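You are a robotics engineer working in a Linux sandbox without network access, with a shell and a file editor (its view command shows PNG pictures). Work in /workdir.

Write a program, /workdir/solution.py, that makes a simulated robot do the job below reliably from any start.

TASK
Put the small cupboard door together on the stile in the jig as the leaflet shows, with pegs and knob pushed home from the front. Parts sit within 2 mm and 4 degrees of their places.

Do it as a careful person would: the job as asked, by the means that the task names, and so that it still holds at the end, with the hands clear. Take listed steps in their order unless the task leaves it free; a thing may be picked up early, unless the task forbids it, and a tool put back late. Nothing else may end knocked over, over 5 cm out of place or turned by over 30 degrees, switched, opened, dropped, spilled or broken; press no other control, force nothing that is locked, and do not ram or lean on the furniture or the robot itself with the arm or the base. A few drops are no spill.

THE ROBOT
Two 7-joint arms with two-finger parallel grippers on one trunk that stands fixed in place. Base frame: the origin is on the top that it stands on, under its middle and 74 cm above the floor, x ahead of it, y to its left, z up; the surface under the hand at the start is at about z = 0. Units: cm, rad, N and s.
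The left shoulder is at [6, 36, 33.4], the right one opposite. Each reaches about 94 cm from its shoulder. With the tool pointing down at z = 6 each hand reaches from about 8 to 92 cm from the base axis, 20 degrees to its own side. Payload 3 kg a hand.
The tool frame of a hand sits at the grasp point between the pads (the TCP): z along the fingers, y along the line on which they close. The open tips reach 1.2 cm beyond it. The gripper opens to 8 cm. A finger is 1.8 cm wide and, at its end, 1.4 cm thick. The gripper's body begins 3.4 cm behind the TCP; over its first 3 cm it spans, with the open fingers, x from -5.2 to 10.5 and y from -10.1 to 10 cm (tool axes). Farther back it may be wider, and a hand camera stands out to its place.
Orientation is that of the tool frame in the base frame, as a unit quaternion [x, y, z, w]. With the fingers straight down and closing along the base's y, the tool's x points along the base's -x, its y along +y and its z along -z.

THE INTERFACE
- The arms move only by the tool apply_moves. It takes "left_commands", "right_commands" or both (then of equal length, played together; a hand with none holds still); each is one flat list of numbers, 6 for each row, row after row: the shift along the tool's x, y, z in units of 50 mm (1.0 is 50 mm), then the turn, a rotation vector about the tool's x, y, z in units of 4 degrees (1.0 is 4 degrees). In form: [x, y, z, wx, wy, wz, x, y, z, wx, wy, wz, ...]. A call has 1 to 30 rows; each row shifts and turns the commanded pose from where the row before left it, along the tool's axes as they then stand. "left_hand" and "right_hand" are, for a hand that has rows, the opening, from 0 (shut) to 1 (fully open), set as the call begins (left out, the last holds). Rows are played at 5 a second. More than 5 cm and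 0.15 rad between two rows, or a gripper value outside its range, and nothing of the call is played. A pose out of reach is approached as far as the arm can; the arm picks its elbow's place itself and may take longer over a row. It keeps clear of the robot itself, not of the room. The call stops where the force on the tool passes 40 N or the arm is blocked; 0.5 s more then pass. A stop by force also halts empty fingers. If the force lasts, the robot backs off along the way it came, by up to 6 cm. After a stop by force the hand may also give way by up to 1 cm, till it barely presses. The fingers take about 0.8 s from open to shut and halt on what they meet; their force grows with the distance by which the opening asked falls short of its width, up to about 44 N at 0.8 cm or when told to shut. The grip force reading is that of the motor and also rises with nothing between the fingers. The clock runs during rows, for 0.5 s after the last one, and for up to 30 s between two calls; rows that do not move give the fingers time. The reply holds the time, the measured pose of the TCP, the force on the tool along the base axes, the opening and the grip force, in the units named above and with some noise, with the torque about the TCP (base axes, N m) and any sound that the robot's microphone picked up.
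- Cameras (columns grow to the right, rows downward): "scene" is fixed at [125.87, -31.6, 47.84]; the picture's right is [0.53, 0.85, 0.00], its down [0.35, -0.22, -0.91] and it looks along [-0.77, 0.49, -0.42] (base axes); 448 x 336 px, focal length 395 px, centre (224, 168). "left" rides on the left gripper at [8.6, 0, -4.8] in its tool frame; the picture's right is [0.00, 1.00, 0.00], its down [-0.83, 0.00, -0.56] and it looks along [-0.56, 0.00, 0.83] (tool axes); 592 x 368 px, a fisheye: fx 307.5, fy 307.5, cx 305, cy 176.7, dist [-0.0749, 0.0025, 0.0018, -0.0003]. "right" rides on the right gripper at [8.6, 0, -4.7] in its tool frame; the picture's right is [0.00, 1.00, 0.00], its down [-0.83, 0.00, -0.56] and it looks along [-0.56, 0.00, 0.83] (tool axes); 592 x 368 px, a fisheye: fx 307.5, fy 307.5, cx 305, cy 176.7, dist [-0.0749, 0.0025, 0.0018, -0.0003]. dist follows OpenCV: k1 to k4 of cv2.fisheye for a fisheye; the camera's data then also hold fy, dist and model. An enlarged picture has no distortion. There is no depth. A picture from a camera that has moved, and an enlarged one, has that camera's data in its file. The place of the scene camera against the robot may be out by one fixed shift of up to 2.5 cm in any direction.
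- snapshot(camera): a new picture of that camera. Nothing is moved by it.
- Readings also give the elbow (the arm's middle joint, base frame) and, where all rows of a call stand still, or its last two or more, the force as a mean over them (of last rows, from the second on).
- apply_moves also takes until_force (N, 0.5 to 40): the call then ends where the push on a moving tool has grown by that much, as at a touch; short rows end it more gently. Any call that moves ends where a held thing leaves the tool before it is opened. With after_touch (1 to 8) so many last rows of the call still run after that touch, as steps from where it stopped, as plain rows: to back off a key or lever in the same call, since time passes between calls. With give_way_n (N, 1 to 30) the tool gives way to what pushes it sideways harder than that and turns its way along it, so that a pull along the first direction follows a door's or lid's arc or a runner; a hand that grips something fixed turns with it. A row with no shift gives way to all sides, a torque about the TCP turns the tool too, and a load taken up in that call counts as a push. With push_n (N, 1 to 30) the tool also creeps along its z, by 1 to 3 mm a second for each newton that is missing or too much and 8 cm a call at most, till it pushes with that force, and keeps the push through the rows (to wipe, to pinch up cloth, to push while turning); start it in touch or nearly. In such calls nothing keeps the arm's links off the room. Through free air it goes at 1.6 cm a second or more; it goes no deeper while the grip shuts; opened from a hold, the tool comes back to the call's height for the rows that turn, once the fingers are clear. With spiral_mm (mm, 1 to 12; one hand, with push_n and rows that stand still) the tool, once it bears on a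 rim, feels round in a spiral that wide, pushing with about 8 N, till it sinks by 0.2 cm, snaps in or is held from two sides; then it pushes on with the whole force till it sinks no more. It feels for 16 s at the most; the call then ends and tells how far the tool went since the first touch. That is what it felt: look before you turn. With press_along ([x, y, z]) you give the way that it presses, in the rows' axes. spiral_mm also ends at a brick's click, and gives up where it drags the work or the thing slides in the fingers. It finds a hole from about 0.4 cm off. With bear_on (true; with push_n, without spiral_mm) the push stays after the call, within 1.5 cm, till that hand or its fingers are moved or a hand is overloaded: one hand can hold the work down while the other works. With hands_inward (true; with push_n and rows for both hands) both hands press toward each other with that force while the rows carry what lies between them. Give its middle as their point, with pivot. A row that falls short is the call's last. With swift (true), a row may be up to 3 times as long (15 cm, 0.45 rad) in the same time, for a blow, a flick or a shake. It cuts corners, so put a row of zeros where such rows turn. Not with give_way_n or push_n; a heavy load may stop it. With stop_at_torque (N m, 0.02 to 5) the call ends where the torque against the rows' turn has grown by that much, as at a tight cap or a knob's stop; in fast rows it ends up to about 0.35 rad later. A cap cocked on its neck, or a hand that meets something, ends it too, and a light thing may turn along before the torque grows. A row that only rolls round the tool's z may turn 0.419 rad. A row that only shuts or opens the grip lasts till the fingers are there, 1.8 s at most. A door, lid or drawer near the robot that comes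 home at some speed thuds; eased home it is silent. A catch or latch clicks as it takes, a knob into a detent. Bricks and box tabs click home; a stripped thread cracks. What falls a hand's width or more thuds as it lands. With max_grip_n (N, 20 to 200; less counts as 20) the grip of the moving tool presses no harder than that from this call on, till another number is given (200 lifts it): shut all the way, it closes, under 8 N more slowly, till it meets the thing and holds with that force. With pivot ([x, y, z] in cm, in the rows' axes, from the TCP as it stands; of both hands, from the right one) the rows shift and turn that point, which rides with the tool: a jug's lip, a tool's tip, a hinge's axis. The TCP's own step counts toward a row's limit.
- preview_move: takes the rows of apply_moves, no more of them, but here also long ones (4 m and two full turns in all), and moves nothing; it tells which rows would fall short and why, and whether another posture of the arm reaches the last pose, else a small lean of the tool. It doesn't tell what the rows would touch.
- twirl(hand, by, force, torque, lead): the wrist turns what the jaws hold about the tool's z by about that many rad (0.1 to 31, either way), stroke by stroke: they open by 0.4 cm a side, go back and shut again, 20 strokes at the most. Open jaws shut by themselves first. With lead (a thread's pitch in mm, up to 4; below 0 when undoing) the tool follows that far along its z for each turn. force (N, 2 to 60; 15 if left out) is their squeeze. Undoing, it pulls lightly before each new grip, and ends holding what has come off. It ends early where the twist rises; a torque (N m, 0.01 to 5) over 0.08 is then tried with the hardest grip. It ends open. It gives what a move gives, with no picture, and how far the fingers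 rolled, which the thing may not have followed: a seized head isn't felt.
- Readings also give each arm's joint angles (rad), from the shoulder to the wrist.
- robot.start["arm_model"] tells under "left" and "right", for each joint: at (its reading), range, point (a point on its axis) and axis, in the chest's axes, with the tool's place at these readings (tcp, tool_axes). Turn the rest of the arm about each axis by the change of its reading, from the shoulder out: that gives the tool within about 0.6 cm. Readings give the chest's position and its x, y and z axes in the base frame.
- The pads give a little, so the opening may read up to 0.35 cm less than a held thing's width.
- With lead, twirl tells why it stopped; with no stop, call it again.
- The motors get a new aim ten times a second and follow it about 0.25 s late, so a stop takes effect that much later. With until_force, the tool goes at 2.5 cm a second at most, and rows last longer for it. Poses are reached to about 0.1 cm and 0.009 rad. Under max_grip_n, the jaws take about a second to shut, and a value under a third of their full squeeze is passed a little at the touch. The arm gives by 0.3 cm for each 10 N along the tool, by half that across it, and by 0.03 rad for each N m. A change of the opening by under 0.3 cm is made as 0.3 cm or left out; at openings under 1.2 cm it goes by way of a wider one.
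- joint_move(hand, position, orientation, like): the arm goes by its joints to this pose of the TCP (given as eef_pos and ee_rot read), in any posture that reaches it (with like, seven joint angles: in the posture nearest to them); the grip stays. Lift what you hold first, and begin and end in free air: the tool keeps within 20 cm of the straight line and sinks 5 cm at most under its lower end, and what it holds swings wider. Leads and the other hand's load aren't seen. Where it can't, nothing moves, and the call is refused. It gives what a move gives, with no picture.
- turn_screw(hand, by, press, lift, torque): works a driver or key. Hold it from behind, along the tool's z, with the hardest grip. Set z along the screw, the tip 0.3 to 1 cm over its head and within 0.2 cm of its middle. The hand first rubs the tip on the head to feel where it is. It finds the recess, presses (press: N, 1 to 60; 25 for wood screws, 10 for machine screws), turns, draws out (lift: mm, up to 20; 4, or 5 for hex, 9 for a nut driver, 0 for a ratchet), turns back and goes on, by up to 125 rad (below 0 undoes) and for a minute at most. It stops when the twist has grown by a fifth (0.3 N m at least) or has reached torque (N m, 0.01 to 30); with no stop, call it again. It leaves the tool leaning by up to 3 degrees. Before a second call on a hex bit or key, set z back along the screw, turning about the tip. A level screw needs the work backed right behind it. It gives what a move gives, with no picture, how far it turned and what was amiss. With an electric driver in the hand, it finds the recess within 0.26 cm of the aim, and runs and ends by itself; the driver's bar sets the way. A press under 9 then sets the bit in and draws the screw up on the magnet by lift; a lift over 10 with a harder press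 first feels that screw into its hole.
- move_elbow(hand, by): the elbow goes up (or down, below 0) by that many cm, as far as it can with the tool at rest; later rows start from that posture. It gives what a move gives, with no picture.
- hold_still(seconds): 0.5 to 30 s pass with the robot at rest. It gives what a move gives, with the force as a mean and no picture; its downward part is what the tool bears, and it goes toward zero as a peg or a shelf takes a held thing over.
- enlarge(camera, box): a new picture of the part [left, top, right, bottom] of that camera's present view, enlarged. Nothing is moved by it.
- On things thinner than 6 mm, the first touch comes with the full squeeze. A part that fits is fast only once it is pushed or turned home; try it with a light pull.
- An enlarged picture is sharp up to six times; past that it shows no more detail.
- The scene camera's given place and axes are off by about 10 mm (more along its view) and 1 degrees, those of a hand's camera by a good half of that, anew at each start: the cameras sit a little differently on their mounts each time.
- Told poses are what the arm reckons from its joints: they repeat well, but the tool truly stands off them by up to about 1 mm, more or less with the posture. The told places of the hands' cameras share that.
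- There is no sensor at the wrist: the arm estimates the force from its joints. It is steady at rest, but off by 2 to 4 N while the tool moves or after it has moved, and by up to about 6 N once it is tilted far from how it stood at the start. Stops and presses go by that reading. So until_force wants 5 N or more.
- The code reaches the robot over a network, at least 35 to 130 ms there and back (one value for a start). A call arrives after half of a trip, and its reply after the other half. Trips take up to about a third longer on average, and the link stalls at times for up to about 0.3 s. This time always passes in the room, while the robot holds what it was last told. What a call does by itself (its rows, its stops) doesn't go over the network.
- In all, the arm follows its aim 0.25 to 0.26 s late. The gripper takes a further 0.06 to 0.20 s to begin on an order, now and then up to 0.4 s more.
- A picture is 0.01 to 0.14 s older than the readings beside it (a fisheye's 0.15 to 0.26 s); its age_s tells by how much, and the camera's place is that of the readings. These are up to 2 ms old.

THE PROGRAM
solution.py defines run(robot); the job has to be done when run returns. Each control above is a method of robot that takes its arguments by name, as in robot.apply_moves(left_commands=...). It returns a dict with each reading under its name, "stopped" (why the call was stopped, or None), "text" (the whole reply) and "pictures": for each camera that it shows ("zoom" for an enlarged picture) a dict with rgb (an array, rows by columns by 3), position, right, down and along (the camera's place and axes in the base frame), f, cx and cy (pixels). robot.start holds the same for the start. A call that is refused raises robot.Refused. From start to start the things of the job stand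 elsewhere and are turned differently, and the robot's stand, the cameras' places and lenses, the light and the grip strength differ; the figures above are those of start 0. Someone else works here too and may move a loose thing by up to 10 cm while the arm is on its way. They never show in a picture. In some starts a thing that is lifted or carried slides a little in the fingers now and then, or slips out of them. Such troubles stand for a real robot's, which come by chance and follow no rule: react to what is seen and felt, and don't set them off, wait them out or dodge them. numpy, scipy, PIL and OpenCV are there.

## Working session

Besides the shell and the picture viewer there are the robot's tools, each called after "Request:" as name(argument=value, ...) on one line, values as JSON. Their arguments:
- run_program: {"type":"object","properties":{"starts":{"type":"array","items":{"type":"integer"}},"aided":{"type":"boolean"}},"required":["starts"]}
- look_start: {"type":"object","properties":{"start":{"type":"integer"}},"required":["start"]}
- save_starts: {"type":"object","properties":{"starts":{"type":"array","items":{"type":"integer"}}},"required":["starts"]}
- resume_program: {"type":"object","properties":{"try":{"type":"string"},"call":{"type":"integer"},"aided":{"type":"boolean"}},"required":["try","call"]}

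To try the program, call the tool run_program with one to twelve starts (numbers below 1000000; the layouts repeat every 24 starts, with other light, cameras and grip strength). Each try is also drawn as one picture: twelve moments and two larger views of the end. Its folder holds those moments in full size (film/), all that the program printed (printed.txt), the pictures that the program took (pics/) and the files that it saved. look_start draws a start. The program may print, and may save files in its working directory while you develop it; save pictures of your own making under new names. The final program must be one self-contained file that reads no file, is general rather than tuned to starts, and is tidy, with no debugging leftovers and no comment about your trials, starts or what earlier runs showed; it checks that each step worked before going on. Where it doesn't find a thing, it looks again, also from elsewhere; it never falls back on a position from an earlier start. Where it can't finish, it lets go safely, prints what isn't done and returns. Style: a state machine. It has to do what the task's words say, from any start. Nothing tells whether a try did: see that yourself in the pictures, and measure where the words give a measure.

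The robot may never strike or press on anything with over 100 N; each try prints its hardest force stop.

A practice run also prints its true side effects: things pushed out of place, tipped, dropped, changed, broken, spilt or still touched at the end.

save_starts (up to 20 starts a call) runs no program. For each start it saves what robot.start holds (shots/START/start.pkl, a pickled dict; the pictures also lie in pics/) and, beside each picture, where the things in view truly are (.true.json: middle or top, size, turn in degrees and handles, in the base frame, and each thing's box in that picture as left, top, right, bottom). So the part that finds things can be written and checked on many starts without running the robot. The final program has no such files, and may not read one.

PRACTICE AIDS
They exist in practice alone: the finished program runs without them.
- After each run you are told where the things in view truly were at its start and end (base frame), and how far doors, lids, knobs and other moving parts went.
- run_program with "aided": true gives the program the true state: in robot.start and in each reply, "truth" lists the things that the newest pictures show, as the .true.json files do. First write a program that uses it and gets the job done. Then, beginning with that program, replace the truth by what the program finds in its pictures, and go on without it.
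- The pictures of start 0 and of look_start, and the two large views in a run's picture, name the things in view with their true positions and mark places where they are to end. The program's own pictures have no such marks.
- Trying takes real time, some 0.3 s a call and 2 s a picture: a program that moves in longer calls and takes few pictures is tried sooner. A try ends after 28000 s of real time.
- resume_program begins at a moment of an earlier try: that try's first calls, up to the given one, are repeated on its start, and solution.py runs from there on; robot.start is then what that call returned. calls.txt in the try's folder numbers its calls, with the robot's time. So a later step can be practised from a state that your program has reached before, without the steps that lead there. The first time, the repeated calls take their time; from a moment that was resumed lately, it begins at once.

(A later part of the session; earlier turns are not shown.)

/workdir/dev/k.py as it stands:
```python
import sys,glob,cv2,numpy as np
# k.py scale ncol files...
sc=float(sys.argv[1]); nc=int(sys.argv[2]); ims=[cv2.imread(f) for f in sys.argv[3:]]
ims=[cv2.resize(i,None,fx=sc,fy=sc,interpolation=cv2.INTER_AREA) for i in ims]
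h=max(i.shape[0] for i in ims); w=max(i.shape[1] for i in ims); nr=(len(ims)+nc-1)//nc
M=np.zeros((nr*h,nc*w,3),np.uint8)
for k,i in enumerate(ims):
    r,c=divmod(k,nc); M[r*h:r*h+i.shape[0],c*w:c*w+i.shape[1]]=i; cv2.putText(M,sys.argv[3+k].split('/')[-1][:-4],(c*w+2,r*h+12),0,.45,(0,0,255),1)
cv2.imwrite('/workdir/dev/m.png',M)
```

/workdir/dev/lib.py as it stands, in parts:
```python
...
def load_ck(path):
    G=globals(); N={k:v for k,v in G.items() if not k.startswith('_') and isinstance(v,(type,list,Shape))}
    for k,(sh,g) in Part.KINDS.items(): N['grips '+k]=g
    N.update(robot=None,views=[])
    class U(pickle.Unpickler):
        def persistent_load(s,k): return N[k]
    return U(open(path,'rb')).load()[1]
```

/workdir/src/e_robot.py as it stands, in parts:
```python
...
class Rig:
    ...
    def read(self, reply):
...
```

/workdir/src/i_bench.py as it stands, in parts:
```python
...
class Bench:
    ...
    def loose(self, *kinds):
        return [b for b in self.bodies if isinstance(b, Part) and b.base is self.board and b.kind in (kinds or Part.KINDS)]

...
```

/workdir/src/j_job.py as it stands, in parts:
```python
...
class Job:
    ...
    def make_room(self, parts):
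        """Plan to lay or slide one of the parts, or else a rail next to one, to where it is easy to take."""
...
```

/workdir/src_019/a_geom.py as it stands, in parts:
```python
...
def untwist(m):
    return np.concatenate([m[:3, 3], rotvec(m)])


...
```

```bash
cd /workdir; head -260 src/j_job.py
```

```text
# ----------------------------------------------------------------------------
# The job
# ----------------------------------------------------------------------------
State = enum.Enum("State", "SURVEY SEARCH SORT CHOOSE SLIDE TAKE LAY_DOWN INSERT VERIFY PRESS CHECK "
                           "RECOVER GIVE_UP FINISH END")
HOME = 0.12          # a part that stands out by less than this is home
TOLERANCE = 0.19     # and by less than this, once more pushing brings nothing
HOLDING = 8          # the least squeeze (N) of fingers that hold something
SETBACKS = 14        # so many may come between one part going home and the next; a miss counts half


class Job:
    """The state machine. Each state is the method of its name, which returns the next state."""

    def __init__(self, robot):
        self.rig = Rig(robot)
        self.bench = Bench(self.rig)
        self.slot = self.part = self.plan = self.helper = self.trouble = None
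        self.state, self.setbacks, self.tries, self.checks = State.SURVEY, 0, 0, 0

    def run(self):
        while self.state is not State.END:
            log("---", self.state.name) if self.state.name not in "CHOOSE TAKE INSERT VERIFY" else None  # DBG
            checkpoint(self) if self.state.name in "CHOOSE CHECK" else None  # DBG
            try:
                self.state = getattr(self, self.state.name.lower())()
            except Exception as trouble:
                log(__import__('traceback').format_exc()) if not isinstance(trouble, Trouble) else None  # DBG
                log("!!! trouble in", self.state.name, trouble)  # DBG
                self.trouble, self.setbacks = trouble, self.setbacks + (1 if self.state is State.INSERT else 2)
                self.state = (State.FINISH if self.state is State.GIVE_UP
                              else State.RECOVER if self.setbacks <= SETBACKS else State.GIVE_UP)

    # -- finding -------------------------------------------------------------
    def survey(self):
        if not self.bench.survey():
            raise Trouble("the board does not show clearly")
        return State.CHOOSE

    def search(self):
        """Look for what is lost. A rail that lies on something unknown is first taken off it."""
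        bench = self.bench
        near = bench.lost[0].near
        cover = next((rail for rail in bench.loose("rail") if rail.bottom > DECK + 1), None)
        if cover and near is None:
            bench.lost[0].near = cover.middle
            self.rig.unseen = Boxes.span(both(10, cover.middle[0]), both(10, cover.middle[1]), (0, cover.bottom))
            return self.make_room([cover])
        bench.reset()
        bench.search(carry(bench.home, self.rig.rng.uniform((-35, -15, 0), (25, 20, 0))) if near is None else near)
        if bench.lost:
            bench.lost[0].near = None
            bench.survey()
        if bench.lost:
            raise Trouble(f"a {bench.lost[0].kind} is not to be found")
        return State.CHOOSE

    def sort(self):
        """Tell the middle rail from the end rails, and their grooved sides, by looking at the sides."""
        bench = self.bench
        rails = [b for b in bench.bodies if b.kind == "rail"]
        for rail, side in itertools.product(bench.loose("rail"), (-1, 1)):
            if sort_rails(rails)[2] < 1.9 and abs(rail.grooves[int(side > 0)]) < 0.7 and not bench.read_side(rail, side):
                bench.lose(rail, rail.middle)
                bench.views = []
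                return State.SEARCH
        if bench.views:
            bench.calibrate()
        middle, ends, lead = sort_rails(rails)
        log("lead", lead)  # DBG
        if lead < 0.7:
            return self.make_room([min(bench.loose("rail"), key=lambda rail: np.abs(rail.grooves).sum() + rail.moves / 3)])
        middle.shape = MIDDLE_RAIL
        for rail, side in ends.items():
            rail.shape = END_RAIL
            if side == 0:
                rail.place, rail.grooves = rail.place @ turn(Z, math.pi), rail.grooves[::-1]
        return State.CHOOSE

    # -- planning ------------------------------------------------------------
    def plan_for(self, part, slot):
        def liking(tools, targets):
            """A hand is better whose camera looks down, at the leading end, and into the place."""
            tips = np.einsum("nba,nb->na", tools[:, :3, :3], targets[:, :3, 3] + slot.lead * slot.way - tools[:, :3, 3])
            sight = unit(carry(inv(CAMERA_MOUNT), tips))
            into = np.einsum("nab,nb->na", (tools @ CAMERA_MOUNT)[:, :3, :3], sight) @ slot.way
            return (3 * np.maximum(np.arccos(sight[:, 2]) - 0.4, 0) + 5 * np.maximum(0.5 - into, 0)
                    + 10 * np.maximum(into - 0.9, 0) * slot.is_pin + 2 * (tools[:, 2, 0] > 0.5))

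        place = moved(slot.pose, -(0.3 if slot.is_pin else 0) * slot.way)
        return choose(self.rig, part, [place @ t for t in slot.turns], (slot.depth + 3.5) * slot.way, liking)

    def errands(self):
        """The best order for what comes next, as slot, part and plan; all rails are thought through together."""
        bench = self.bench
        step = next(step for step in bench.steps if not all(slot.part for slot in step))
        slots = [slot for slot in step if not slot.part]
        parts = [p for p in bench.loose(step[0].kind) if (p.shape is MIDDLE_RAIL) == (step[0].name == "middle rail")]
        orders = []
        for slot, part in itertools.product(slots if step[0].kind == "rail" else slots[:1], parts):
            orders.append([(slot, part, self.plan_for(part, slot))])
            if part.kind == "rail" and len(bench.loose("rail")) > 1:
                before = part.place
                slot.part, part.base, part.place = part, bench.hinge, slot.place
                orders[-1] += self.errands()
                slot.part, part.base, part.place = None, bench.board, before
        return min(orders, key=lambda order: sum(plan.cost if plan else 100 - k for k, (_, _, plan) in enumerate(order)))

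    def choose(self):
        bench = self.bench
        if not (bench.found and bench.track()):
            return State.SURVEY
        if any(arm.load for arm in self.rig.arms):
            return self.carry_on()
        self.tries = 0
        if bench.lost:
            return State.SEARCH
        if any(rail.shape is RAIL for rail in bench.loose("rail")):
            return State.SORT
        self.slot = next((slot for slot in bench.slots if slot.part and not slot.done), None)
        if self.slot:
            return State.VERIFY
        if all(slot.done for slot in bench.slots):
            return State.CHECK
        errands = self.errands()
        awkward = [part for _, part, plan in errands if plan is None]
        if awkward:
            try:
                return self.make_room(awkward)
            except Trouble:
                if errands[0][2] is None:
                    raise
        self.slot, self.part, self.plan = errands[0]
        return State.TAKE

    def carry_on(self):
        """With a part in the hand: try its place again, or lay it down to take it afresh."""
        again = self.slot and self.plan_for(self.part, self.slot)
        lay = None
        if not again or self.tries >= 4:
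            lay = choose(self.rig, self.part, self.resting_places(self.part), -LIFT * Z)
        if not (again or lay):
            raise Trouble(f"no place to lay the {self.part.kind} down")
        self.slot, self.plan = (None, lay) if lay else (self.slot, again)
        return State.LAY_DOWN if lay else State.INSERT

    def resting_places(self, part):
        bench = self.bench
        if part.kind == "rail":
            return [spot @ t for spot in free_spots(self.rig, bench.board, part) for t in HALF_TURNS]
        taken = [b.middle for b in bench.loose() if b is not part or part.kind != "stile"]
        racks = [bench.board.pose @ place for place in RACKS[part.kind]]
        turns = next(slot.turns for slot in bench.slots if slot.kind == part.kind)
        return [rack @ t for rack in racks if all(norm(rack[:3, 3] - m) > 2.5 for m in taken) for t in turns]

    def make_room(self, parts):
        """Plan to lay or slide one of the parts, or else a rail next to one, to where it is easy to take."""
        bench = self.bench
        neighbours = [rail for rail in bench.loose("rail") if rail not in parts
                      and any(rail.boxes.gaps(np.eye(4)[None], part.boxes)[0] < 3 for part in parts)]
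        self.slot = None
        for self.part in sorted(parts + neighbours, key=lambda part: part.moves // 2):
            if self.part.moves >= 6:
                continue
            lay = choose(self.rig, self.part, self.resting_places(self.part), -LIFT * Z, sure=False)
            slide = None
            if self.part.kind == "rail" and not (lay and lay.hold.sure):
                slide = choose_slide(self.rig, bench.board, self.part)
            if lay or slide:
                self.plan = slide or lay
                self.part.moves += 1
                return State.SLIDE if slide else State.TAKE
        raise Trouble(f"no hand can get at the {parts[0].kind}")

    # -- handling ------------------------------------------------------------
    def approach(self, arm, part, q, gap):
        """Bring the hand before the part and look at it once more. Tells whether it is there."""
        rig = self.rig
        rig.jaws(arm, gap)
        rig.bring(arm, q)
        before = part.pose
        if not self.bench.refit(part, arm):
            self.bench.lose(part, part.middle)
            return False
        far, angle = apart(before, part.pose)
        return far < 0.8 and (angle < 0.12 or part.kind in ("peg", "knob"))

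    def slide(self):
        """Press on a lying rail with both fingertips and draw it along."""
        rig, rail, plan, arm = self.rig, self.part, self.plan, self.plan.arm
        log("=====", "slide", arm.name, untwist(rail.place), untwist(inv(self.bench.board.pose) @ plan.target))  # DBG
        if not self.approach(arm, rail, plan.q, PRESS_GAP):
            return State.CHOOSE
        touch = rail.pose @ plan.tool
        rig.settle(arm, moved(touch, 0.8 * Z))
        if rig.glide(arm, moved(touch, -0.7 * Z), 0.2, until_force=5) or abs(arm.middle[2] - touch[2, 3]) > 0.5:
            raise Trouble("the fingertips did not meet the rail's top")
        grip = inv(rail.pose) @ arm.pose
        rig.play(arm, [np.zeros(6)] * 5 + rig.rows(arm.pose, plan.target @ grip, 0.6), push_n=7,
                 press_along=(-arm.pose[2, :3]).tolist())
        reached = arm.pose @ inv(grip)
        rail.pose = moved(reached, (rail.middle[2] - reached[2, 3]) * Z)
        rig.glide(arm, moved(arm.pose, 1.5 * Z))
        arm.aim = arm.pose
        rig.glide(arm, arm.pose @ shift(z=-BACK))
        if not self.bench.refit(rail, arm, 3.0, 0.5):
            self.bench.lose(rail, rail.middle)
        return State.CHOOSE

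    def grasp(self, arm, part, hold, before):
        """Go from so far before the grip to it, and shut the fingers on the part."""
        rig, grip = self.rig, part.pose @ hold.tool
        rig.settle(arm, moved(grip, before))
        if not rig.glide(arm, grip, 0.5, until_force=9):
            raise Trouble(f"the hand met something on its way to the {part.kind}")
        rig.jaws(arm, 0)
        log("shut", arm.gap, hold.width, arm.force, arm.squeeze)  # DBG
        if abs(arm.gap + 0.08 - hold.width) > (0.25 if hold.sure else 0.45) or arm.squeeze < HOLDING:
            raise Trouble(f"the fingers missed the {part.kind}")
        part.base, part.place = arm, inv(hold.tool)
        arm.load, arm.hold = part, hold

    def take(self):
        rig, part, arm, hold = self.rig, self.part, self.plan.arm, self.plan.hold
        F = inv(self.bench.board.pose) @ self.plan.target @ hold.tool  # DBG
        log("=====", self.slot.name if self.slot else "lay " + part.kind, arm.name, round(self.plan.cost, 1), hold.sure, "x", F[:3, 0], "z", F[:3, 2], "at", F[:3, 3])  # DBG
        try:
            if not self.approach(arm, part, self.plan.q_pick, hold.gap):
                return State.CHOOSE
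            part.rest = part.place
            self.grasp(arm, part, hold, -3.5 * (part.pose @ hold.tool)[:3, 2])
        except Trouble:
            part.failures.append((arm, hold.tool))
            raise
        if not rig.glide(arm, moved(arm.pose, LIFT * Z), 1.0):
            raise Trouble(f"the {part.kind} did not come up")
        return State.INSERT if self.slot else State.LAY_DOWN

    def let_go(self, arm, base):
        """Ease off any push, open the fingers and draw the hand back."""
        if apart(arm.aim, arm.pose)[0] > 0.15:
            self.rig.glide(arm, arm.pose, 0.3)
        self.rig.jaws(arm, arm.gap + 0.9)
        arm.load.ride(base)
        arm.load = None
        self.rig.glide(arm, arm.aim @ shift(z=-BACK))

    def lay_down(self):
        rig, bench, part, arm, target = self.rig, self.bench, self.part, self.plan.arm, self.plan.target
        rig.bring(arm, self.plan.q_place)
        self.feel_load(arm)
        target = inv(bench.board.pose) @ target
        bench.measure(arm, bench.look(arm, around(part)), bench.board.pose @ target)
        goal = bench.board.pose @ target @ inv(part.place)
        rig.settle(arm, moved(goal, (3.2 if part.kind == "panel" else 1.2) * Z))
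        rig.glide(arm, moved(goal, -0.4 * Z), 0.3, until_force=6)
        if abs(arm.middle[2] - goal[2, 3]) > 0.6 and self.tries < 6:
            raise Trouble(f"the {part.kind} did not come to rest")
```

```bash
cd /workdir; tail -n +261 src/j_job.py; cat dev/rec.py dev/lib.py dev/tl.sh dev/L.sh
```

```text
        self.let_go(arm, bench.board)
        part.place = target
        if not bench.refit(part, arm, 1.5, 0.3):
            bench.lose(part, part.middle)
        return State.CHOOSE

    def feel_load(self, arm):
        if arm.gap < 0.3 or arm.squeeze < HOLDING:
            raise Trouble(f"the {self.part.kind} left the fingers")
        if abs(arm.gap - arm.hold.width) > 0.5:
            arm.hold = arm.hold._replace(width=arm.gap, sure=False)

    def tool_for(self, ahead):
        """The tool's pose with the held part so far before its place."""
        slot, part = self.slot, self.part
        return moved(slot.nearest(part.pose, slot.pose), -ahead * slot.way) @ inv(part.place)

    def gauge(self, arm, earlier=()):
        """Measure the held part against its place. Gives the new views."""
        slot, part, bench = self.slot, self.part, self.bench
        self.feel_load(arm)
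        window = CORNERS * slot.window @ bench.hinge.pose[:3, :3].T
        tip = part.middle + min(slot.lead, (slot.mouth - part.middle) @ slot.way) * slot.way
        views = bench.look(arm, np.vstack([tip + window, slot.mouth + window]), self.helper)
        held, door = bench.measure(arm, views, shift(*slot.mouth), earlier)
        if door < 0.6:
            bench.found = self.tries < 1
            raise Trouble("the door is not where it was")
        if held < 0.45:
            raise Trouble(f"the {part.kind} does not show in the hand")
        return views

    def left_to_go(self, arm):
        return (self.tool_for(0)[:3, 3] - arm.middle) @ self.slot.way

    def push(self, arm, aim, force, step=0.3):
        """Push the held part on till so much is left or the force is reached. Gives what is left."""
        way = self.slot.way
        self.rig.glide(arm, moved(arm.aim, (self.tool_for(aim) - arm.aim)[:3, 3] @ way * way), step, until_force=force)
        self.feel_load(arm)
        left = self.left_to_go(arm)
        log("pushed", force, "left", round(left, 3), arm.force @ self.bench.hinge.pose[:3, :3], (arm.middle - self.tool_for(left)[:3, 3]) @ self.bench.hinge.pose[:3, :3])  # DBG
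        return left

    def feel_in(self, arm):
        """Let the held part, which bears on a rim, feel round for its way in."""
        reply = self.rig.play(arm, np.zeros((3, 6)), push_n=10, spiral_mm=3.5,
                              press_along=(self.slot.way @ arm.pose[:3, :3]).tolist())
        log("spiral", reply["text"].split("\n")[-1][:200])  # DBG

    def enter(self, arm):
        """Push the held part in gently, and see that it has truly entered. Gives what is left."""
        slot, part = self.slot, self.part
        enough = 0.3 if part.kind == "panel" else 1.26 if slot.is_pin else slot.depth - 0.45
        aim, force = 0.8 if slot.is_pin else -0.4, 7 if slot.pinched else 10
        left = self.push(arm, aim, force)
        if left > enough and self.tries and not slot.pinched:
            self.feel_in(arm)
            left = self.push(arm, aim, force)
        if left < enough:
            held = part.place
            self.gauge(arm)
            left = self.left_to_go(arm)
            off, angle = apart(self.tool_for(left) @ part.place, part.pose)
            log("entered", round(left, 2), round(off, 2), round(angle, 3))  # DBG
            part.place = held if slot.is_pin else part.place
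            if left < enough + 0.15 and off < 1.0 and angle < 0.4:
                return left
        raise Trouble(f"the {part.kind} does not go in")

    def drive_home(self, arm, left):
        """Push harder on the held part, which has entered, and let go of it."""
        slot, part = self.slot, self.part
        if slot.pinched:
            left = self.push(arm, 0.1, 7)
        for force in () if slot.pinched else (20, 30):
            if left > 0.08:
                left = self.push(arm, -0.04 * force, force, 0.15)
        if left > (1.4 if slot.is_pin else 0.4):
            raise Trouble(f"the {part.kind} does not go home")
        slot.part, slot.plan, part.slot = part, self.plan, slot
        self.let_go(arm, self.bench.hinge)
        return State.PRESS if slot.pinched else State.VERIFY

    def insert(self):
        rig, bench, slot, arm = self.rig, self.bench, self.slot, self.plan.arm
        self.feel_load(arm)
        if apart(arm.pose, self.tool_for(slot.depth + 2))[0] > 1:
            rig.bring(arm, self.plan.q_place)
        bench.reset()
        rig.settle(arm, moved(self.tool_for(slot.depth + 2), bench.hinge.pose[:3, :3] @ slot.aside))
        self.feel_load(arm)
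        way_in = [self.tool_for(ahead) for ahead in np.linspace(slot.depth + 0.6, 0, 4)]
        self.helper = bench.post_helper(arm, slot, way_in + [way_in[-1] @ shift(z=-BACK)])
        views = self.gauge(arm)
        if room_along(HAND + fingers(arm.gap), self.tool_for(0.9 * slot.is_pin)[None], rig.all_but(self.part),
                      -slot.depth * slot.way)[0] < -0.1:
            raise Trouble(f"the {self.part.kind} has slid too far in the fingers")
        rig.settle(arm, self.tool_for(slot.depth + 0.7))
        self.gauge(arm, views)
        rig.settle(arm, self.tool_for(slot.depth + 0.4))
        if slot.kind == "panel" and self.push(arm, slot.depth - 2.0, 10) > slot.depth - 1.7:
            raise Trouble("the panel does not pass between the tenons")
        return self.drive_home(arm, self.enter(arm))

    def verify(self):
        slot, bench = self.slot, self.bench
        if not bench.track():
            return State.SURVEY
        out = bench.inspect(slot)
        if out is None and slot.pinched and slot.presses < 3:
            return State.PRESS
        if out is None:
            bench.lose(slot.part, slot.part.middle)
            raise Trouble(f"the {slot.name} is not in its place")
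        if out > (HOME if slot.presses < 2 else TOLERANCE):
            return State.PRESS
        slot.done, self.setbacks = True, 0
        return State.CHOOSE

    def press(self):
        """Bring home a part that stands out: pinch it against its stile, or take hold and push again."""
        rig, slot, part = self.rig, self.slot, self.slot.part
        slot.presses += 1
        if slot.presses > 5:
            self.trouble = Trouble(f"the {slot.name} does not go home")
            return State.GIVE_UP
        if slot.pinched:
            return self.pinch_home()
        self.part, self.plan = part, slot.plan
        arm, hold = self.plan.arm, self.plan.hold
        rig.jaws(arm, hold.width + 0.9)
        rig.bring(arm, self.plan.q_place)
        if self.bench.standing_out(slot, self.bench.look(arm, around(part, 2.0))) is None:
            return State.VERIFY
        target = inv(self.bench.home) @ self.plan.target
        part.pose = moved(self.bench.board.pose @ target, part.middle - (self.bench.board.pose @ target)[:3, 3])
        self.grasp(arm, part, hold, -3 * slot.way)
        slot.part = part.slot = None
        return self.drive_home(arm, slot.depth)

    def pinch_home(self):
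        rig, slot, part = self.rig, self.slot, self.slot.part
        head = -part.shape.edges[:, 0, 1].min()
        width = head + 2.0

        def tool(lean, side):
            return slot.pose @ shift(0, 2 - width / 2, 0) @ turn(X, math.pi * (slot.place[2, 2] < 0)) @ pinch(side * Y, lean, (0, 0, 0))

        if not self.bench.track():
            return State.SURVEY
        ways = list(itertools.product((0, -0.3, 0.3), (-1, 1)))
        tools, plans = np.array([tool(*way) for way in ways]), []
        for arm in rig.arms:
            q, costs = postures_along(rig, arm, tools, [-BACK * tools[:, :3, 2]], rig.all_but(arm))
            plans += [(cost + abs(way[0]), arm, posture, way) for cost, posture, way in zip(costs, q, ways)]
        cost, arm, q, way = min(plans, key=lambda plan: plan[0])
        if not np.isfinite(cost):
            raise Trouble(f"no hand reaches over the {slot.name}")
        rig.jaws(arm, width + 3.4)
        rig.bring(arm, q)
        if self.bench.align(self.bench.look(arm, carry(slot.pose, CORNERS * [5, 4, 3])), slot.pose) < 0.45:
            raise Trouble("the door does not show clearly")
        rig.settle(arm, tool(*way) @ shift(z=-4))
        if not rig.glide(arm, tool(*way), 0.5, until_force=9):
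            raise Trouble(f"the hand met something over the {slot.name}")
        rig.jaws(arm, 0)
        rig.read(rig.robot.hold_still(seconds=0.7))
        log("pinched", arm.name, arm.gap, width, arm.force @ self.bench.hinge.pose[:3, :3])  # DBG
        there = arm.gap > width - 0.5
        rig.jaws(arm, width + 2.0)
        rig.glide(arm, arm.aim @ shift(z=-BACK))
        if not there:
            self.bench.lose(part, part.middle)
            raise Trouble(f"the {slot.name} is not in its hole")
        part.pose = slot.nearest(part.pose, slot.pose)
        return State.VERIFY

    def check(self):
        """Look over the whole door once more; a part that does not show in its place is looked at closely."""
        self.checks += 1
        doubtful = self.bench.review() if self.checks < 3 else []
        for slot in doubtful:
            slot.done = False
        return State.CHOOSE if doubtful else State.FINISH

    # -- when something went wrong ---------------------------------------------
    def recover(self):
        """Find out what the hands hold, and draw them back."""
        rig, bench, slot = self.rig, self.bench, self.slot
        rig.unseen = Boxes()
        rig.read(rig.robot.hold_still(seconds=1.0))
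        if isinstance(self.trouble, Knock):
            bench.found = False
        for arm in rig.arms:
            part = arm.load
            if part and arm.squeeze < HOLDING:
                rig.jaws(arm, 0)
            if part and arm.gap < 0.3:
                near, arm.load = part.middle, None
                part.base, part.place = bench.board, part.rest
                if norm((near - part.middle)[:2]) > 3:
                    bench.lose(part, near)
            if arm.load:
                self.tries += 1
                if slot and apart(arm.pose, self.tool_for(slot.depth / 2))[0] < slot.depth / 2 + 1.5:
                    rig.glide(arm, moved(arm.aim, (self.left_to_go(arm) - slot.depth - 2) * slot.way), 0.6)
                elif rig.clearance(arm, arm.q, rig.shell(arm), rig.obstacles(arm))[0] < 1.5:
                    rig.glide(arm, moved(arm.pose, LIFT * Z), until_force=15)
            elif rig.clearance(arm, arm.q, rig.shell(arm), rig.obstacles(arm))[0] < 1.5:
                rig.jaws(arm, max(arm.gap + 0.9, arm.hold.width + 0.9 if part else 0))
                rig.glide(arm, arm.pose @ shift(z=-BACK), until_force=15)
        for arm in rig.arms:
            if not arm.load:
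                with contextlib.suppress(Trouble):
                    rig.park(arm)
        return State.CHOOSE

    def give_up(self):
        """Put down what a hand still holds."""
        rig, part, self.slot = self.rig, self.part, None
        for arm in rig.arms:
            if arm.load:
                with contextlib.suppress(Trouble, rig.robot.Refused):
                    self.plan = choose(rig, part, self.resting_places(part), -LIFT * Z)
                    if self.plan:
                        self.lay_down()
            if arm.load:
                rig.glide(arm, moved(arm.pose, -arm.middle[2] * Z), 0.5, until_force=6)
                self.let_go(arm, self.bench.board)
        return State.FINISH

    def finish(self):
        for arm in self.rig.arms:
            with contextlib.suppress(Trouble, self.rig.robot.Refused):
                self.rig.park(arm)
        undone = [slot.name for slot in self.bench.slots if not slot.done]
        print(f"Not done: {', '.join(undone)} ({self.trouble})" if undone else "The door is together.")
        return State.END


def run(robot):
    (restored(robot) if robot.start["time"] > 1 else Job(robot)).run()  # DBG
    return  # DBG
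    Job(robot).run()


import pickle, time as _time, os
np.set_printoptions(precision=3, suppress=True, linewidth=200)
_R=[None]; _LOG=open('log.txt','w'); _K=[0]
def log(*a):
    a=[' '.join(f'{getattr(k,"kind",k)[:5]}:{v[0]:.2f}/{v[1]}' for k,v in x.items()) if isinstance(x,dict) else ' '.join(map(str,x)) if isinstance(x,list) else x for x in a]
    print(f'[{_R[0].n} t{_R[0].time:.0f}]' if _R[0] else '',*a,file=_LOG,flush=True)
def _draw(v,bodies):
    im=v.rgb[...,::-1].copy(); scr=boxes_of(bodies)
    for k,b in enumerate(bodies):
        pts,n=v.outline(b,scr,500)
        if len(pts):
            for p in v.project(carry(b.pose,pts))[0]: im[int(p[1]+.5),int(p[0]+.5)]=[(0,255,0),(0,0,255),(255,0,255),(0,255,255)][k%4]
    return im
def keep(views,bodies,tag):
    os.makedirs('k',exist_ok=True); _K[0]+=1; n=_R[0].n if _R[0] else _K[0]
    ims=[_draw(v,bodies) for v in views]; h=max(i.shape[0] for i in ims)
    cv2.imwrite(f'k/{n:04d}_{tag}.jpg',np.hstack([np.pad(i,((0,h-i.shape[0]),(0,0),(0,0))) for i in ims]),[1,92])
    pickle.dump(([(v.rgb,v.pose,v.f,v.centre) for v in views],[(b.kind,b.pose) for b in bodies]),open(f'k/{n:04d}_{tag}.pkl','wb'))
def _pack(r):
    r=dict(r); r['pictures']={c:{**p,'rgb':cv2.imencode('.png',p['rgb'])[1].tobytes()} for c,p in r.get('pictures',{}).items()}
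    return r
class Rec:
    def __init__(s,robot):
        s.r=robot; s.start=robot.start; s.Refused=robot.Refused; s.f=open('rec.pkl','wb'); pickle.dump(('start',{},_pack(robot.start)),s.f); s.n=0; s.truth=robot.start.get('truth'); s.time=0; _R[0]=s
    def __getattr__(s,name):
        def call(**kw):
            s.n+=1
            try: r=getattr(s.r,name)(**kw)
            except s.Refused as e:
                log('   [refused]',name,e); pickle.dump((name,kw,str(e)),s.f); s.f.flush(); raise
            pickle.dump((name,kw,_pack(r)),s.f); s.f.flush()
            s.time=r.get('time',s.time)
            if r.get('truth'): s.truth=r['truth']
            if r['stopped'] and 'as was asked' not in r['stopped']: log(f'   [{name} stopped]',r['stopped'][:85])
            if 'heard:' in r.get('text',''): log('   [sound]',r['text'].split('heard:')[1].split('\n')[0])
            return r
        return call
def _named():
    G=globals(); N={k:v for k,v in G.items() if not k.startswith('_') and isinstance(v,(type,list,Shape))}
    for k,(sh,g) in Part.KINDS.items(): N['grips '+k]=g
    return N
def checkpoint(job):
    ids={id(v):k for k,v in _named().items()}; ids[id(job.rig.robot)]='robot'; ids[id(job.bench.views)]='views'
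    class P(pickle.Pickler):
        def persistent_id(s,o): return ids.get(id(o))
    os.makedirs('ck',exist_ok=True); P(open(f'ck/{_R[0].n:04d}.pkl','wb')).dump((_R[0].n,job))
def restored(robot,path='/workdir/dev/resume.pkl'):
    N={**_named(),'robot':robot,'views':[]}
    class U(pickle.Unpickler):
        def persistent_load(s,k): return N[k]
    n,job=U(open(path,'rb')).load()
    if _R[0]: _R[0].n=n
    job.rig.read(robot.start); return job
_run=run
def run(robot):
    t=_time.time()
    try: _run(Rec(robot))
    except Trouble as e: log('TROUBLE',e); print('TROUBLE',e)
    finally: print('real',round(_time.time()-t),'cpu',round(_time.process_time()))
import pickle,glob,time,sys
exec(''.join(open(f).read() for f in sorted(glob.glob('/workdir/src/*.py'))))
def log(*a): print(*a)
def keep(*a): pass
np.set_printoptions(precision=3,suppress=True,linewidth=150)
def draw(v,bodies,sc=1,extra=()):
    im=cv2.resize(v.rgb[...,::-1].copy(),None,fx=sc,fy=sc,interpolation=cv2.INTER_CUBIC if sc>=1 else cv2.INTER_AREA)
    scr=boxes_of(list(bodies)+list(extra))
    for k,b in enumerate(bodies):
        pts,n=v.outline(b,scr,900)
        if len(pts):
            px,_=v.project(carry(b.pose,pts))
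            for p in (px+0.5)*sc: cv2.circle(im,(int(p[0]),int(p[1])),0,[(0,255,0),(0,0,255),(255,0,255),(0,255,255)][k%4],-1)
    return im
def sheet(ims,nc,out='/workdir/dev/m.png'):
    h=max(i.shape[0] for i in ims); w=max(i.shape[1] for i in ims); nr=(len(ims)+nc-1)//nc
    M=np.zeros((nr*h,nc*w,3),np.uint8)
    for k,i in enumerate(ims):
        r,c=divmod(k,nc); M[r*h:r*h+i.shape[0],c*w:c*w+i.shape[1]]=i
    cv2.imwrite(out,M)
def ortho(v,F,xr,yr,s,grid=1):
    A,Bq=np.meshgrid(np.arange(xr[0],xr[1],1/s)+.5/s,np.arange(yr[0],yr[1],1/s)+.5/s)
    px,ok=v.project(carry(F,np.dstack([A,Bq,0*A])))
    im=cv2.remap(v.rgb[...,::-1].copy(),px.astype('f4'),None,cv2.INTER_CUBIC)
    for g in np.arange(math.ceil(xr[0]/grid)*grid,xr[1],grid):
        x=int((g-xr[0])*s); im[::4,x]=(0,255,0); cv2.putText(im,f'{g:g}',(x,12),0,.4,(0,0,255),1)
    for g in np.arange(math.ceil(yr[0]/grid)*grid,yr[1],grid):
        y=int((g-yr[0])*s); im[y,::4]=(0,255,0); cv2.putText(im,f'{g:g}',(0,y),0,.4,(0,0,255),1)
    return im
def unpack(r):
    if isinstance(r,str): return r
    r['pictures']={c:{**p,'rgb':cv2.imdecode(np.frombuffer(p['rgb'],np.uint8),1)} for c,p in r['pictures'].items()}; return r
def records(d):
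    f=open(d+'/rec.pkl','rb')
    while True:
        try: n,kw,r=pickle.load(f)
        except EOFError: return
        yield n,kw,unpack(r)
class End(BaseException): pass
class Replay:
    class Refused(Exception): pass
    def __init__(s,d,upto=10**9):
        s.it=records(d); s.start=next(s.it)[2]; s.n=0; s.upto=upto; s.truth=s.start.get('truth'); s.time=0
    def __getattr__(s,name):
        def call(**kw):
            s.n+=1
            try: n,k,r=next(s.it)
            except StopIteration: raise End('end')
            if n!=name or s.n>s.upto: raise End(f'call {s.n}: recorded {n}, asked {name}')
            if isinstance(r,str): raise s.Refused(r)
            s.time=r.get('time',s.time)
            if r.get('truth'): s.truth=r['truth']
            return r
        return call
def true_things(start):
    import json
    T={}
    for c in ['scene','right','left']:
        for t in json.load(open(f'/workdir/shots/{start%24}/pics/000_{c}.true.json'))['things']: T[t['name'],tuple(t['centre'])]=t
    return list(T.values())
def true_board(start):
    b=[t for t in true_things(start) if t['name']=='door board'][0]; return shift(*b['centre'][:2],0)@turn(Z,135*DEG)
def load_views(d):
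    it=records(d); st=next(it)[2]
    class R: start=st
    rig=Rig(R); arms={"left": rig.left, "right": rig.right, "scene": None}
    v0=[rig.view_of(p, arms[n]) for n,p in st['pictures'].items()]; vs=[]; truth={}
    for n,kw,r in it:
        if isinstance(r,str): continue
        rig.read(r)
        for t in r.get('truth') or []: truth[t['name'],tuple(t['centre'])]=t
        if n=='enlarge': vs.append(rig.view_of(r['pictures']['zoom'],arms[kw['camera']])); vs[-1].cam=kw['camera']
    return rig,v0,vs,list(truth.values())
def calibrated(d):
    s=int(d.split('start')[1]); rig,v0,vs,truth=load_views(d)
    B,sc=find_board(v0,rig.rng); B,sc=find_board(vs,rig.rng,B)
    board=Body('board',BOARD,B); hinge=Body('hinge',HINGE_STILE,HINGE_AT,board)
    stile=Body('stile',KNOB_STILE,shift(0,-11,3)@turn(X,math.pi),board)
    panels=[Body('panel',PANEL,shift(x,y,6.45),board) for x,y in PANEL_RACKS]
    L=[rig.left.lens,rig.right.lens,rig.scene_lens]
    sl={board:[3,3,.05,.001,.001,.1],hinge:None,stile:None,panels[0]:None,panels[1]:None}
    fit(vs,sl,rough=(3,2,1.2,.7),reach=(.5,.3,.2,.1),lenses=L,count=200)
    return rig,vs,list(sl),true_things(s)
def cached(d):
    s=int(d.split('start')[1]); rig,v0,vs,truth=load_views(d); B,L=pickle.load(open('/workdir/dev/cache.pkl','rb'))[d]
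    rig.left.lens.fix,rig.right.lens.fix,rig.scene_lens.fix=L
    board=Body('board',BOARD,B); hinge=Body('hinge',HINGE_STILE,HINGE_AT,board)
    stile=Body('stile',KNOB_STILE,shift(0,-11,3)@turn(X,math.pi),board)
    panels=[Body('panel',PANEL,shift(x,y,6.45),board) for x,y in PANEL_RACKS]
    pins=[Body('peg',PEG,shift(x,y,CRADLE_TOP),board) for x,y in PEG_CRADLES]+[Body('knob',KNOB,shift(*KNOB_CRADLE,CRADLE_TOP),board)]
    return rig,vs,[board,hinge,stile]+panels+pins,true_things(s)
SURVEYS=sorted(glob.glob('/workdir/runs/009*')+glob.glob('/workdir/runs/010*'))
def load_ck(path):
    G=globals(); N={k:v for k,v in G.items() if not k.startswith('_') and isinstance(v,(type,list,Shape))}
    for k,(sh,g) in Part.KINDS.items(): N['grips '+k]=g
    N.update(robot=None,views=[])
    class U(pickle.Unpickler):
        def persistent_load(s,k): return N[k]
    return U(open(path,'rb')).load()[1]
#!/bin/sh
# troubles of a run, repeated lines folded
grep -E '!!!|^\[[0-9]+ t[0-9]+\] ---|stopped|spiral|sound|Traceback|missing|found|=====|refused' $1/log.txt | grep -v "RECOVER" | cut -c1-${2:-110} | awk '{k=$0; sub(/^\[[^]]*\] /,"",k); if(k!=p) print; p=k}'
#!/bin/sh
awk -v a=$2 -v b=$3 '{n=substr($1,2)+0; if(n>=a&&n<=b)print}' runs/$1/log.txt | cut -c1-${4:-170}
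```

```bash
cd /workdir; dev/tl.sh runs/022_start20 200; cat runs/022_start20/printed.txt | tail
```

```text
[0 t0] --- SURVEY
[30 t55] found rail [-30.523  12.709   2.433   0.58    1.892   1.906]
[30 t55] found rail [ -4.78  -15.047   2.425   1.312  -1.017  -1.01 ]
[30 t55] found rail [-5.783 10.64   2.449  1.084  1.377  1.385]
[31 t55] --- SORT
[58 t111] --- SLIDE
[58 t111] ===== slide left [ -4.788 -15.032   2.409   1.326  -1.011  -1.015] [-14.788 -15.032   2.404   1.214  -1.206  -1.21 ]
[69 t143]    [apply_moves stopped] stopped in row 17 (left hand): the force on the tool passed its limit at 40 N (the re
[74 t146] --- SLIDE
[74 t146] ===== slide left [ -8.412 -15.159   2.44    1.292  -1.074  -1.087] [-14.412 -15.159   2.437   1.292  -1.074  -1.087]
[82 t166]    [apply_moves stopped] stopped in row 15 (left hand): the force on the tool passed its limit at 40 N (the re
[87 t169] --- SLIDE
[87 t169] ===== slide left [-5.834 10.609  2.404 -1.313  1.031 -1.037] [-17.834  14.609   2.4    -1.199   1.226  -1.231]
[95 t188]    [apply_moves stopped] stopped in row 7 (left hand): the force on the tool passed its limit at 40 N (the rea
[100 t190] --- SLIDE
[100 t190] ===== slide left [-5.789 10.629  2.425 -1.301  1.04  -1.027] [-17.789  13.629   2.421  -0.883   1.603  -1.595]
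[113 t215] ===== middle rail left 3.1 True x [-0.001 -0.261 -0.965] z [-0.001  0.965 -0.261] at [ 0.011  4.307 14.155]
[151 t269] ===== end rail left 2.3 True x [-0.    -0.502 -0.865] z [-0.001  0.865 -0.502] at [10.011  4.313 14.148]
[189 t324] ===== end rail left 3.8 True x [0.001 0.261 0.965] z [-0.001  0.965 -0.261] at [-9.992  4.292 10.162]
[227 t378] ===== panel right 0.5 True x [-1.    -0.001  0.001] z [-0.001 -0.003 -1.   ] at [-4.989  5.007 15.157]
[233 t392]    [refused] joint_move it found no way there; nothing moved
[241 t398] !!! trouble in TAKE the right arm refuses every way
[246 t406] ===== panel right 0.7 True x [-0.985 -0.001 -0.173] z [ 0.173 -0.002 -0.985] at [-4.989  5.007 15.157]
[249 t411]    [refused] joint_move it found no way there; nothing moved
[257 t418] !!! trouble in TAKE the right arm refuses every way
[262 t426] ===== panel right 2.4 True x [-1.    -0.001  0.001] z [-0.001 -0.003 -1.   ] at [-4.989  5.007 15.157]
[265 t432]    [refused] joint_move it found no way there; nothing moved
[273 t438] !!! trouble in TAKE the right arm refuses every way
[278 t447] ===== panel right 2.6 True x [-0.985 -0.001 -0.173] z [ 0.173 -0.002 -0.985] at [-4.989  5.007 15.157]
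[281 t453]    [refused] joint_move it found no way there; nothing moved
[289 t458] !!! trouble in TAKE the right arm refuses every way
[294 t465] ===== panel right 4.2 True x [-1.    -0.001  0.001] z [-0.001 -0.003 -1.   ] at [-4.989  5.007 15.157]
[297 t471]    [refused] joint_move it found no way there; nothing moved
[305 t476] !!! trouble in TAKE the right arm refuses every way
[310 t484] ===== panel right 4.5 True x [-0.985 -0.001 -0.173] z [ 0.173 -0.002 -0.985] at [-4.989  5.007 15.157]
[313 t489]    [refused] joint_move it found no way there; nothing moved
[321 t494] !!! trouble in TAKE the right arm refuses every way
[326 t503] ===== panel right 6.2 True x [-1.    -0.001  0.001] z [-0.001 -0.003 -1.   ] at [-4.989  5.007 15.157]
[329 t508]    [refused] joint_move it found no way there; nothing moved
[337 t514] !!! trouble in TAKE the right arm refuses every way
[342 t522] ===== panel right 6.4 True x [-0.985 -0.001 -0.173] z [ 0.173 -0.002 -0.985] at [-4.989  5.007 15.157]
[345 t527]    [refused] joint_move it found no way there; nothing moved
[353 t532] !!! trouble in TAKE the right arm refuses every way
[353 t532] --- GIVE_UP
[353 t532] --- FINISH
Not done: panel, panel, knob stile, peg, peg, peg, peg, knob (the right arm refuses every way)
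real 869 cpu 115
```

```bash
cd /workdir; dev/tl.sh runs/022_start17 200; cat runs/022_start17/printed.txt | tail; tail -5 runs/022_start17/calls.txt; tail -20 runs/022_start17/log.txt | cut -c1-200
```

```text
[0 t0] --- SURVEY
[30 t48] found rail [-14.883  22.964   5.09   -0.812  -0.479  -1.053]
[30 t48] found rail [-6.222 19.587  1.019  1.193  1.255  1.289]
[30 t48] found rail [ -6.392 -16.593   2.412   1.181   1.243   1.237]
[31 t48] --- SORT
[58 t103] ===== lay rail right 3.8 False x [-0.259  0.966 -0.   ] z [ 0. -0. -1.] at [-33.984  -0.329   3.85 ]
[68 t124] --- LAY_DOWN
[80 t136] --- SORT
[80 t136] --- SLIDE
[80 t136] ===== slide left [-6.224 19.555  1.053  1.175  1.264  1.272] [-22.224  21.555   1.059   1.175   1.264   1.272]
[97 t167] --- SORT
[97 t167] ===== lay rail left 1.1 True x [ 0.866 -0.5    0.   ] z [ 0. -0. -1.] at [-13.732  15.      3.1  ]
[107 t187] --- LAY_DOWN
[119 t198] --- SORT
[119 t198] ===== lay rail right 0.6 True x [-0.259  0.966 -0.   ] z [ 0. -0. -1.] at [-33.   12.    3.1]
[131 t223] --- LAY_DOWN
[132 t225]    [joint_move stopped] stopped (right hand): the held thing left the tool; the commanded pose is now the mea
[132 t225] !!! trouble in LAY_DOWN the right arm was stopped on its way: stopped (right hand): the held thing left the tool; the commanded pose is now the measured one
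[135 t230] --- SURVEY
[165 t278] found rail [-34.149   6.362   3.022  -1.41    1.06    1.41 ]
[166 t278] --- SORT
165 278.8 s enlarge
166 284.4 s enlarge
167 288.8 s joint_move
168 290.1 s hold_still
169 290.2 s enlarge
[119 t198] --- SORT
[119 t198] lead 0.0
[119 t198] ===== lay rail right 0.6 True x [-0.259  0.966 -0.   ] z [ 0. -0. -1.] at [-33.   12.    3.1]
[127 t216]   align 0.91 0.84>0.85 [-0.05   0.091  0.135] 
[127 t216] seek rail 0.89 [-0.04   0.083 -0.044  0.001  0.004 -0.   ]
[130 t221] shut 3.14 3.2 [-0.1  0.2 -0.2] 32.4
[131 t223] --- LAY_DOWN
[132 t225]    [joint_move stopped] stopped (right hand): the held thing left the tool; the commanded pose is now the mea
[132 t225] !!! trouble in LAY_DOWN the right arm was stopped on its way: stopped (right hand): the held thing left the tool; the commanded pose is now the measured one
[132 t225] --- RECOVER
[135 t230] --- SURVEY
[165 t278] [-0.19  -0.37  -0.14  -0.001  0.002 -0.003] [-0.332 -0.698 -0.17  -0.003  0.003  0.006] [ 1.14   0.089  0.626  0.015 -0.006  0.007] 0.03 0.02 0.03 0.01 0.02 0.02 0.01 0.03 0.0 0.0
[165 t278] board board:0.88/2000 hinge:0.95/1837 stile:0.97/1531 panel:0.77/283 panel:0.76/233
[165 t278] find rail 0.88
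[165 t278] found rail [-34.149   6.362   3.022  -1.41    1.06    1.41 ]
[166 t278] track 0.87 0.87 [0. 0. 0.]
[166 t278] --- SORT
[169 t290] seek rail 0.87 [-0.035 -0.021  0.042  0.003 -0.01  -0.001]
[169 t290] groove -1 0.78 0.95 20
[169 t290] lead 0.0
```

```bash
cd /workdir; ls runs/022_start17 runs/022_start17/ck; cat runs/022_start17/printed.txt; free -g; cat > dev/t33.py <<'E'
exec(open('/workdir/dev/lib.py').read())
import resource
import glob
f=sorted(glob.glob('/workdir/runs/022_start17/ck/*.pkl'))[-1]; print(f)
job=load_ck(f); b=job.bench
for r in b.loose('rail'): print(untwist(r.place),r.grooves,r.moves)
for r in b.loose('rail'):
    t=time.time()
    try: print(job.make_room([r]))
    except Trouble as e: print(e)
    print(time.time()-t, resource.getrusage(resource.RUSAGE_SELF).ru_maxrss/1e3)
E
OMP_NUM_THREADS=1 timeout 500 python3 dev/t33.py; grep -E "groove|lead" runs/022_start17/log.txt
```

```text
runs/022_start17:
calls.txt
ck
film
film.png
k
log.txt
pics
printed.txt
rec.pkl
solution.py

runs/022_start17/ck:
0030.pkl
0079.pkl
0096.pkl
0118.pkl
0135.pkl
0165.pkl
               total        used        free      shared  buff/cache   available
Mem:               3           0           2           0           0           3
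Swap:              0           0           0
/workdir/runs/022_start17/ck/0165.pkl
[-22.102  21.584   1.039   1.186   1.259   1.282] [1. 1.] 1
[-12.03   13.919   2.452   1.418   0.806   0.825] [1. 1.] 1
[-34.149   6.362   3.022  -1.41    1.06    1.41 ] [0. 0.] 0
State.TAKE
3.4362945556640625 367.012
State.TAKE
3.2223145961761475 367.012
State.SLIDE
7.090060472488403 1769.76
[34 t61] groove -1 0.09 0.36 17
[40 t73] groove 1 0.88 0.98 20
[43 t76] groove -1 0.69 0.51 17
[48 t84] groove 1 0.85 0.47 20
[53 t93] groove -1 1.03 0.89 20
[58 t103] groove 1 0.96 0.68 17
[58 t103] lead 0.0
[80 t136] lead 0.0
[97 t167] lead 0.0
[119 t198] lead 0.0
[169 t290] groove -1 0.78 0.95 20
[169 t290] lead 0.0
```

```bash
cd /workdir; ls runs/022_start17/k; python3 dev/k.py 1 3 runs/022_start17/k/*side.jpg
```

```text
0034_side.jpg
0034_side.pkl
0040_side.jpg
0040_side.pkl
0043_side.jpg
0043_side.pkl
0048_side.jpg
0048_side.pkl
0053_side.jpg
0053_side.pkl
0058_side.jpg
0058_side.pkl
0064_refit.jpg
0064_refit.pkl
0073_measure.jpg
0073_measure.pkl
0079_refit.jpg
0079_refit.pkl
0088_refit.jpg
0088_refit.pkl
0096_refit.jpg
0096_refit.pkl
0103_refit.jpg
0103_refit.pkl
0112_measure.jpg
0112_measure.pkl
0118_refit.jpg
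0118_refit.pkl
0127_refit.jpg
0127_refit.pkl
0169_side.jpg
0169_side.pkl
```

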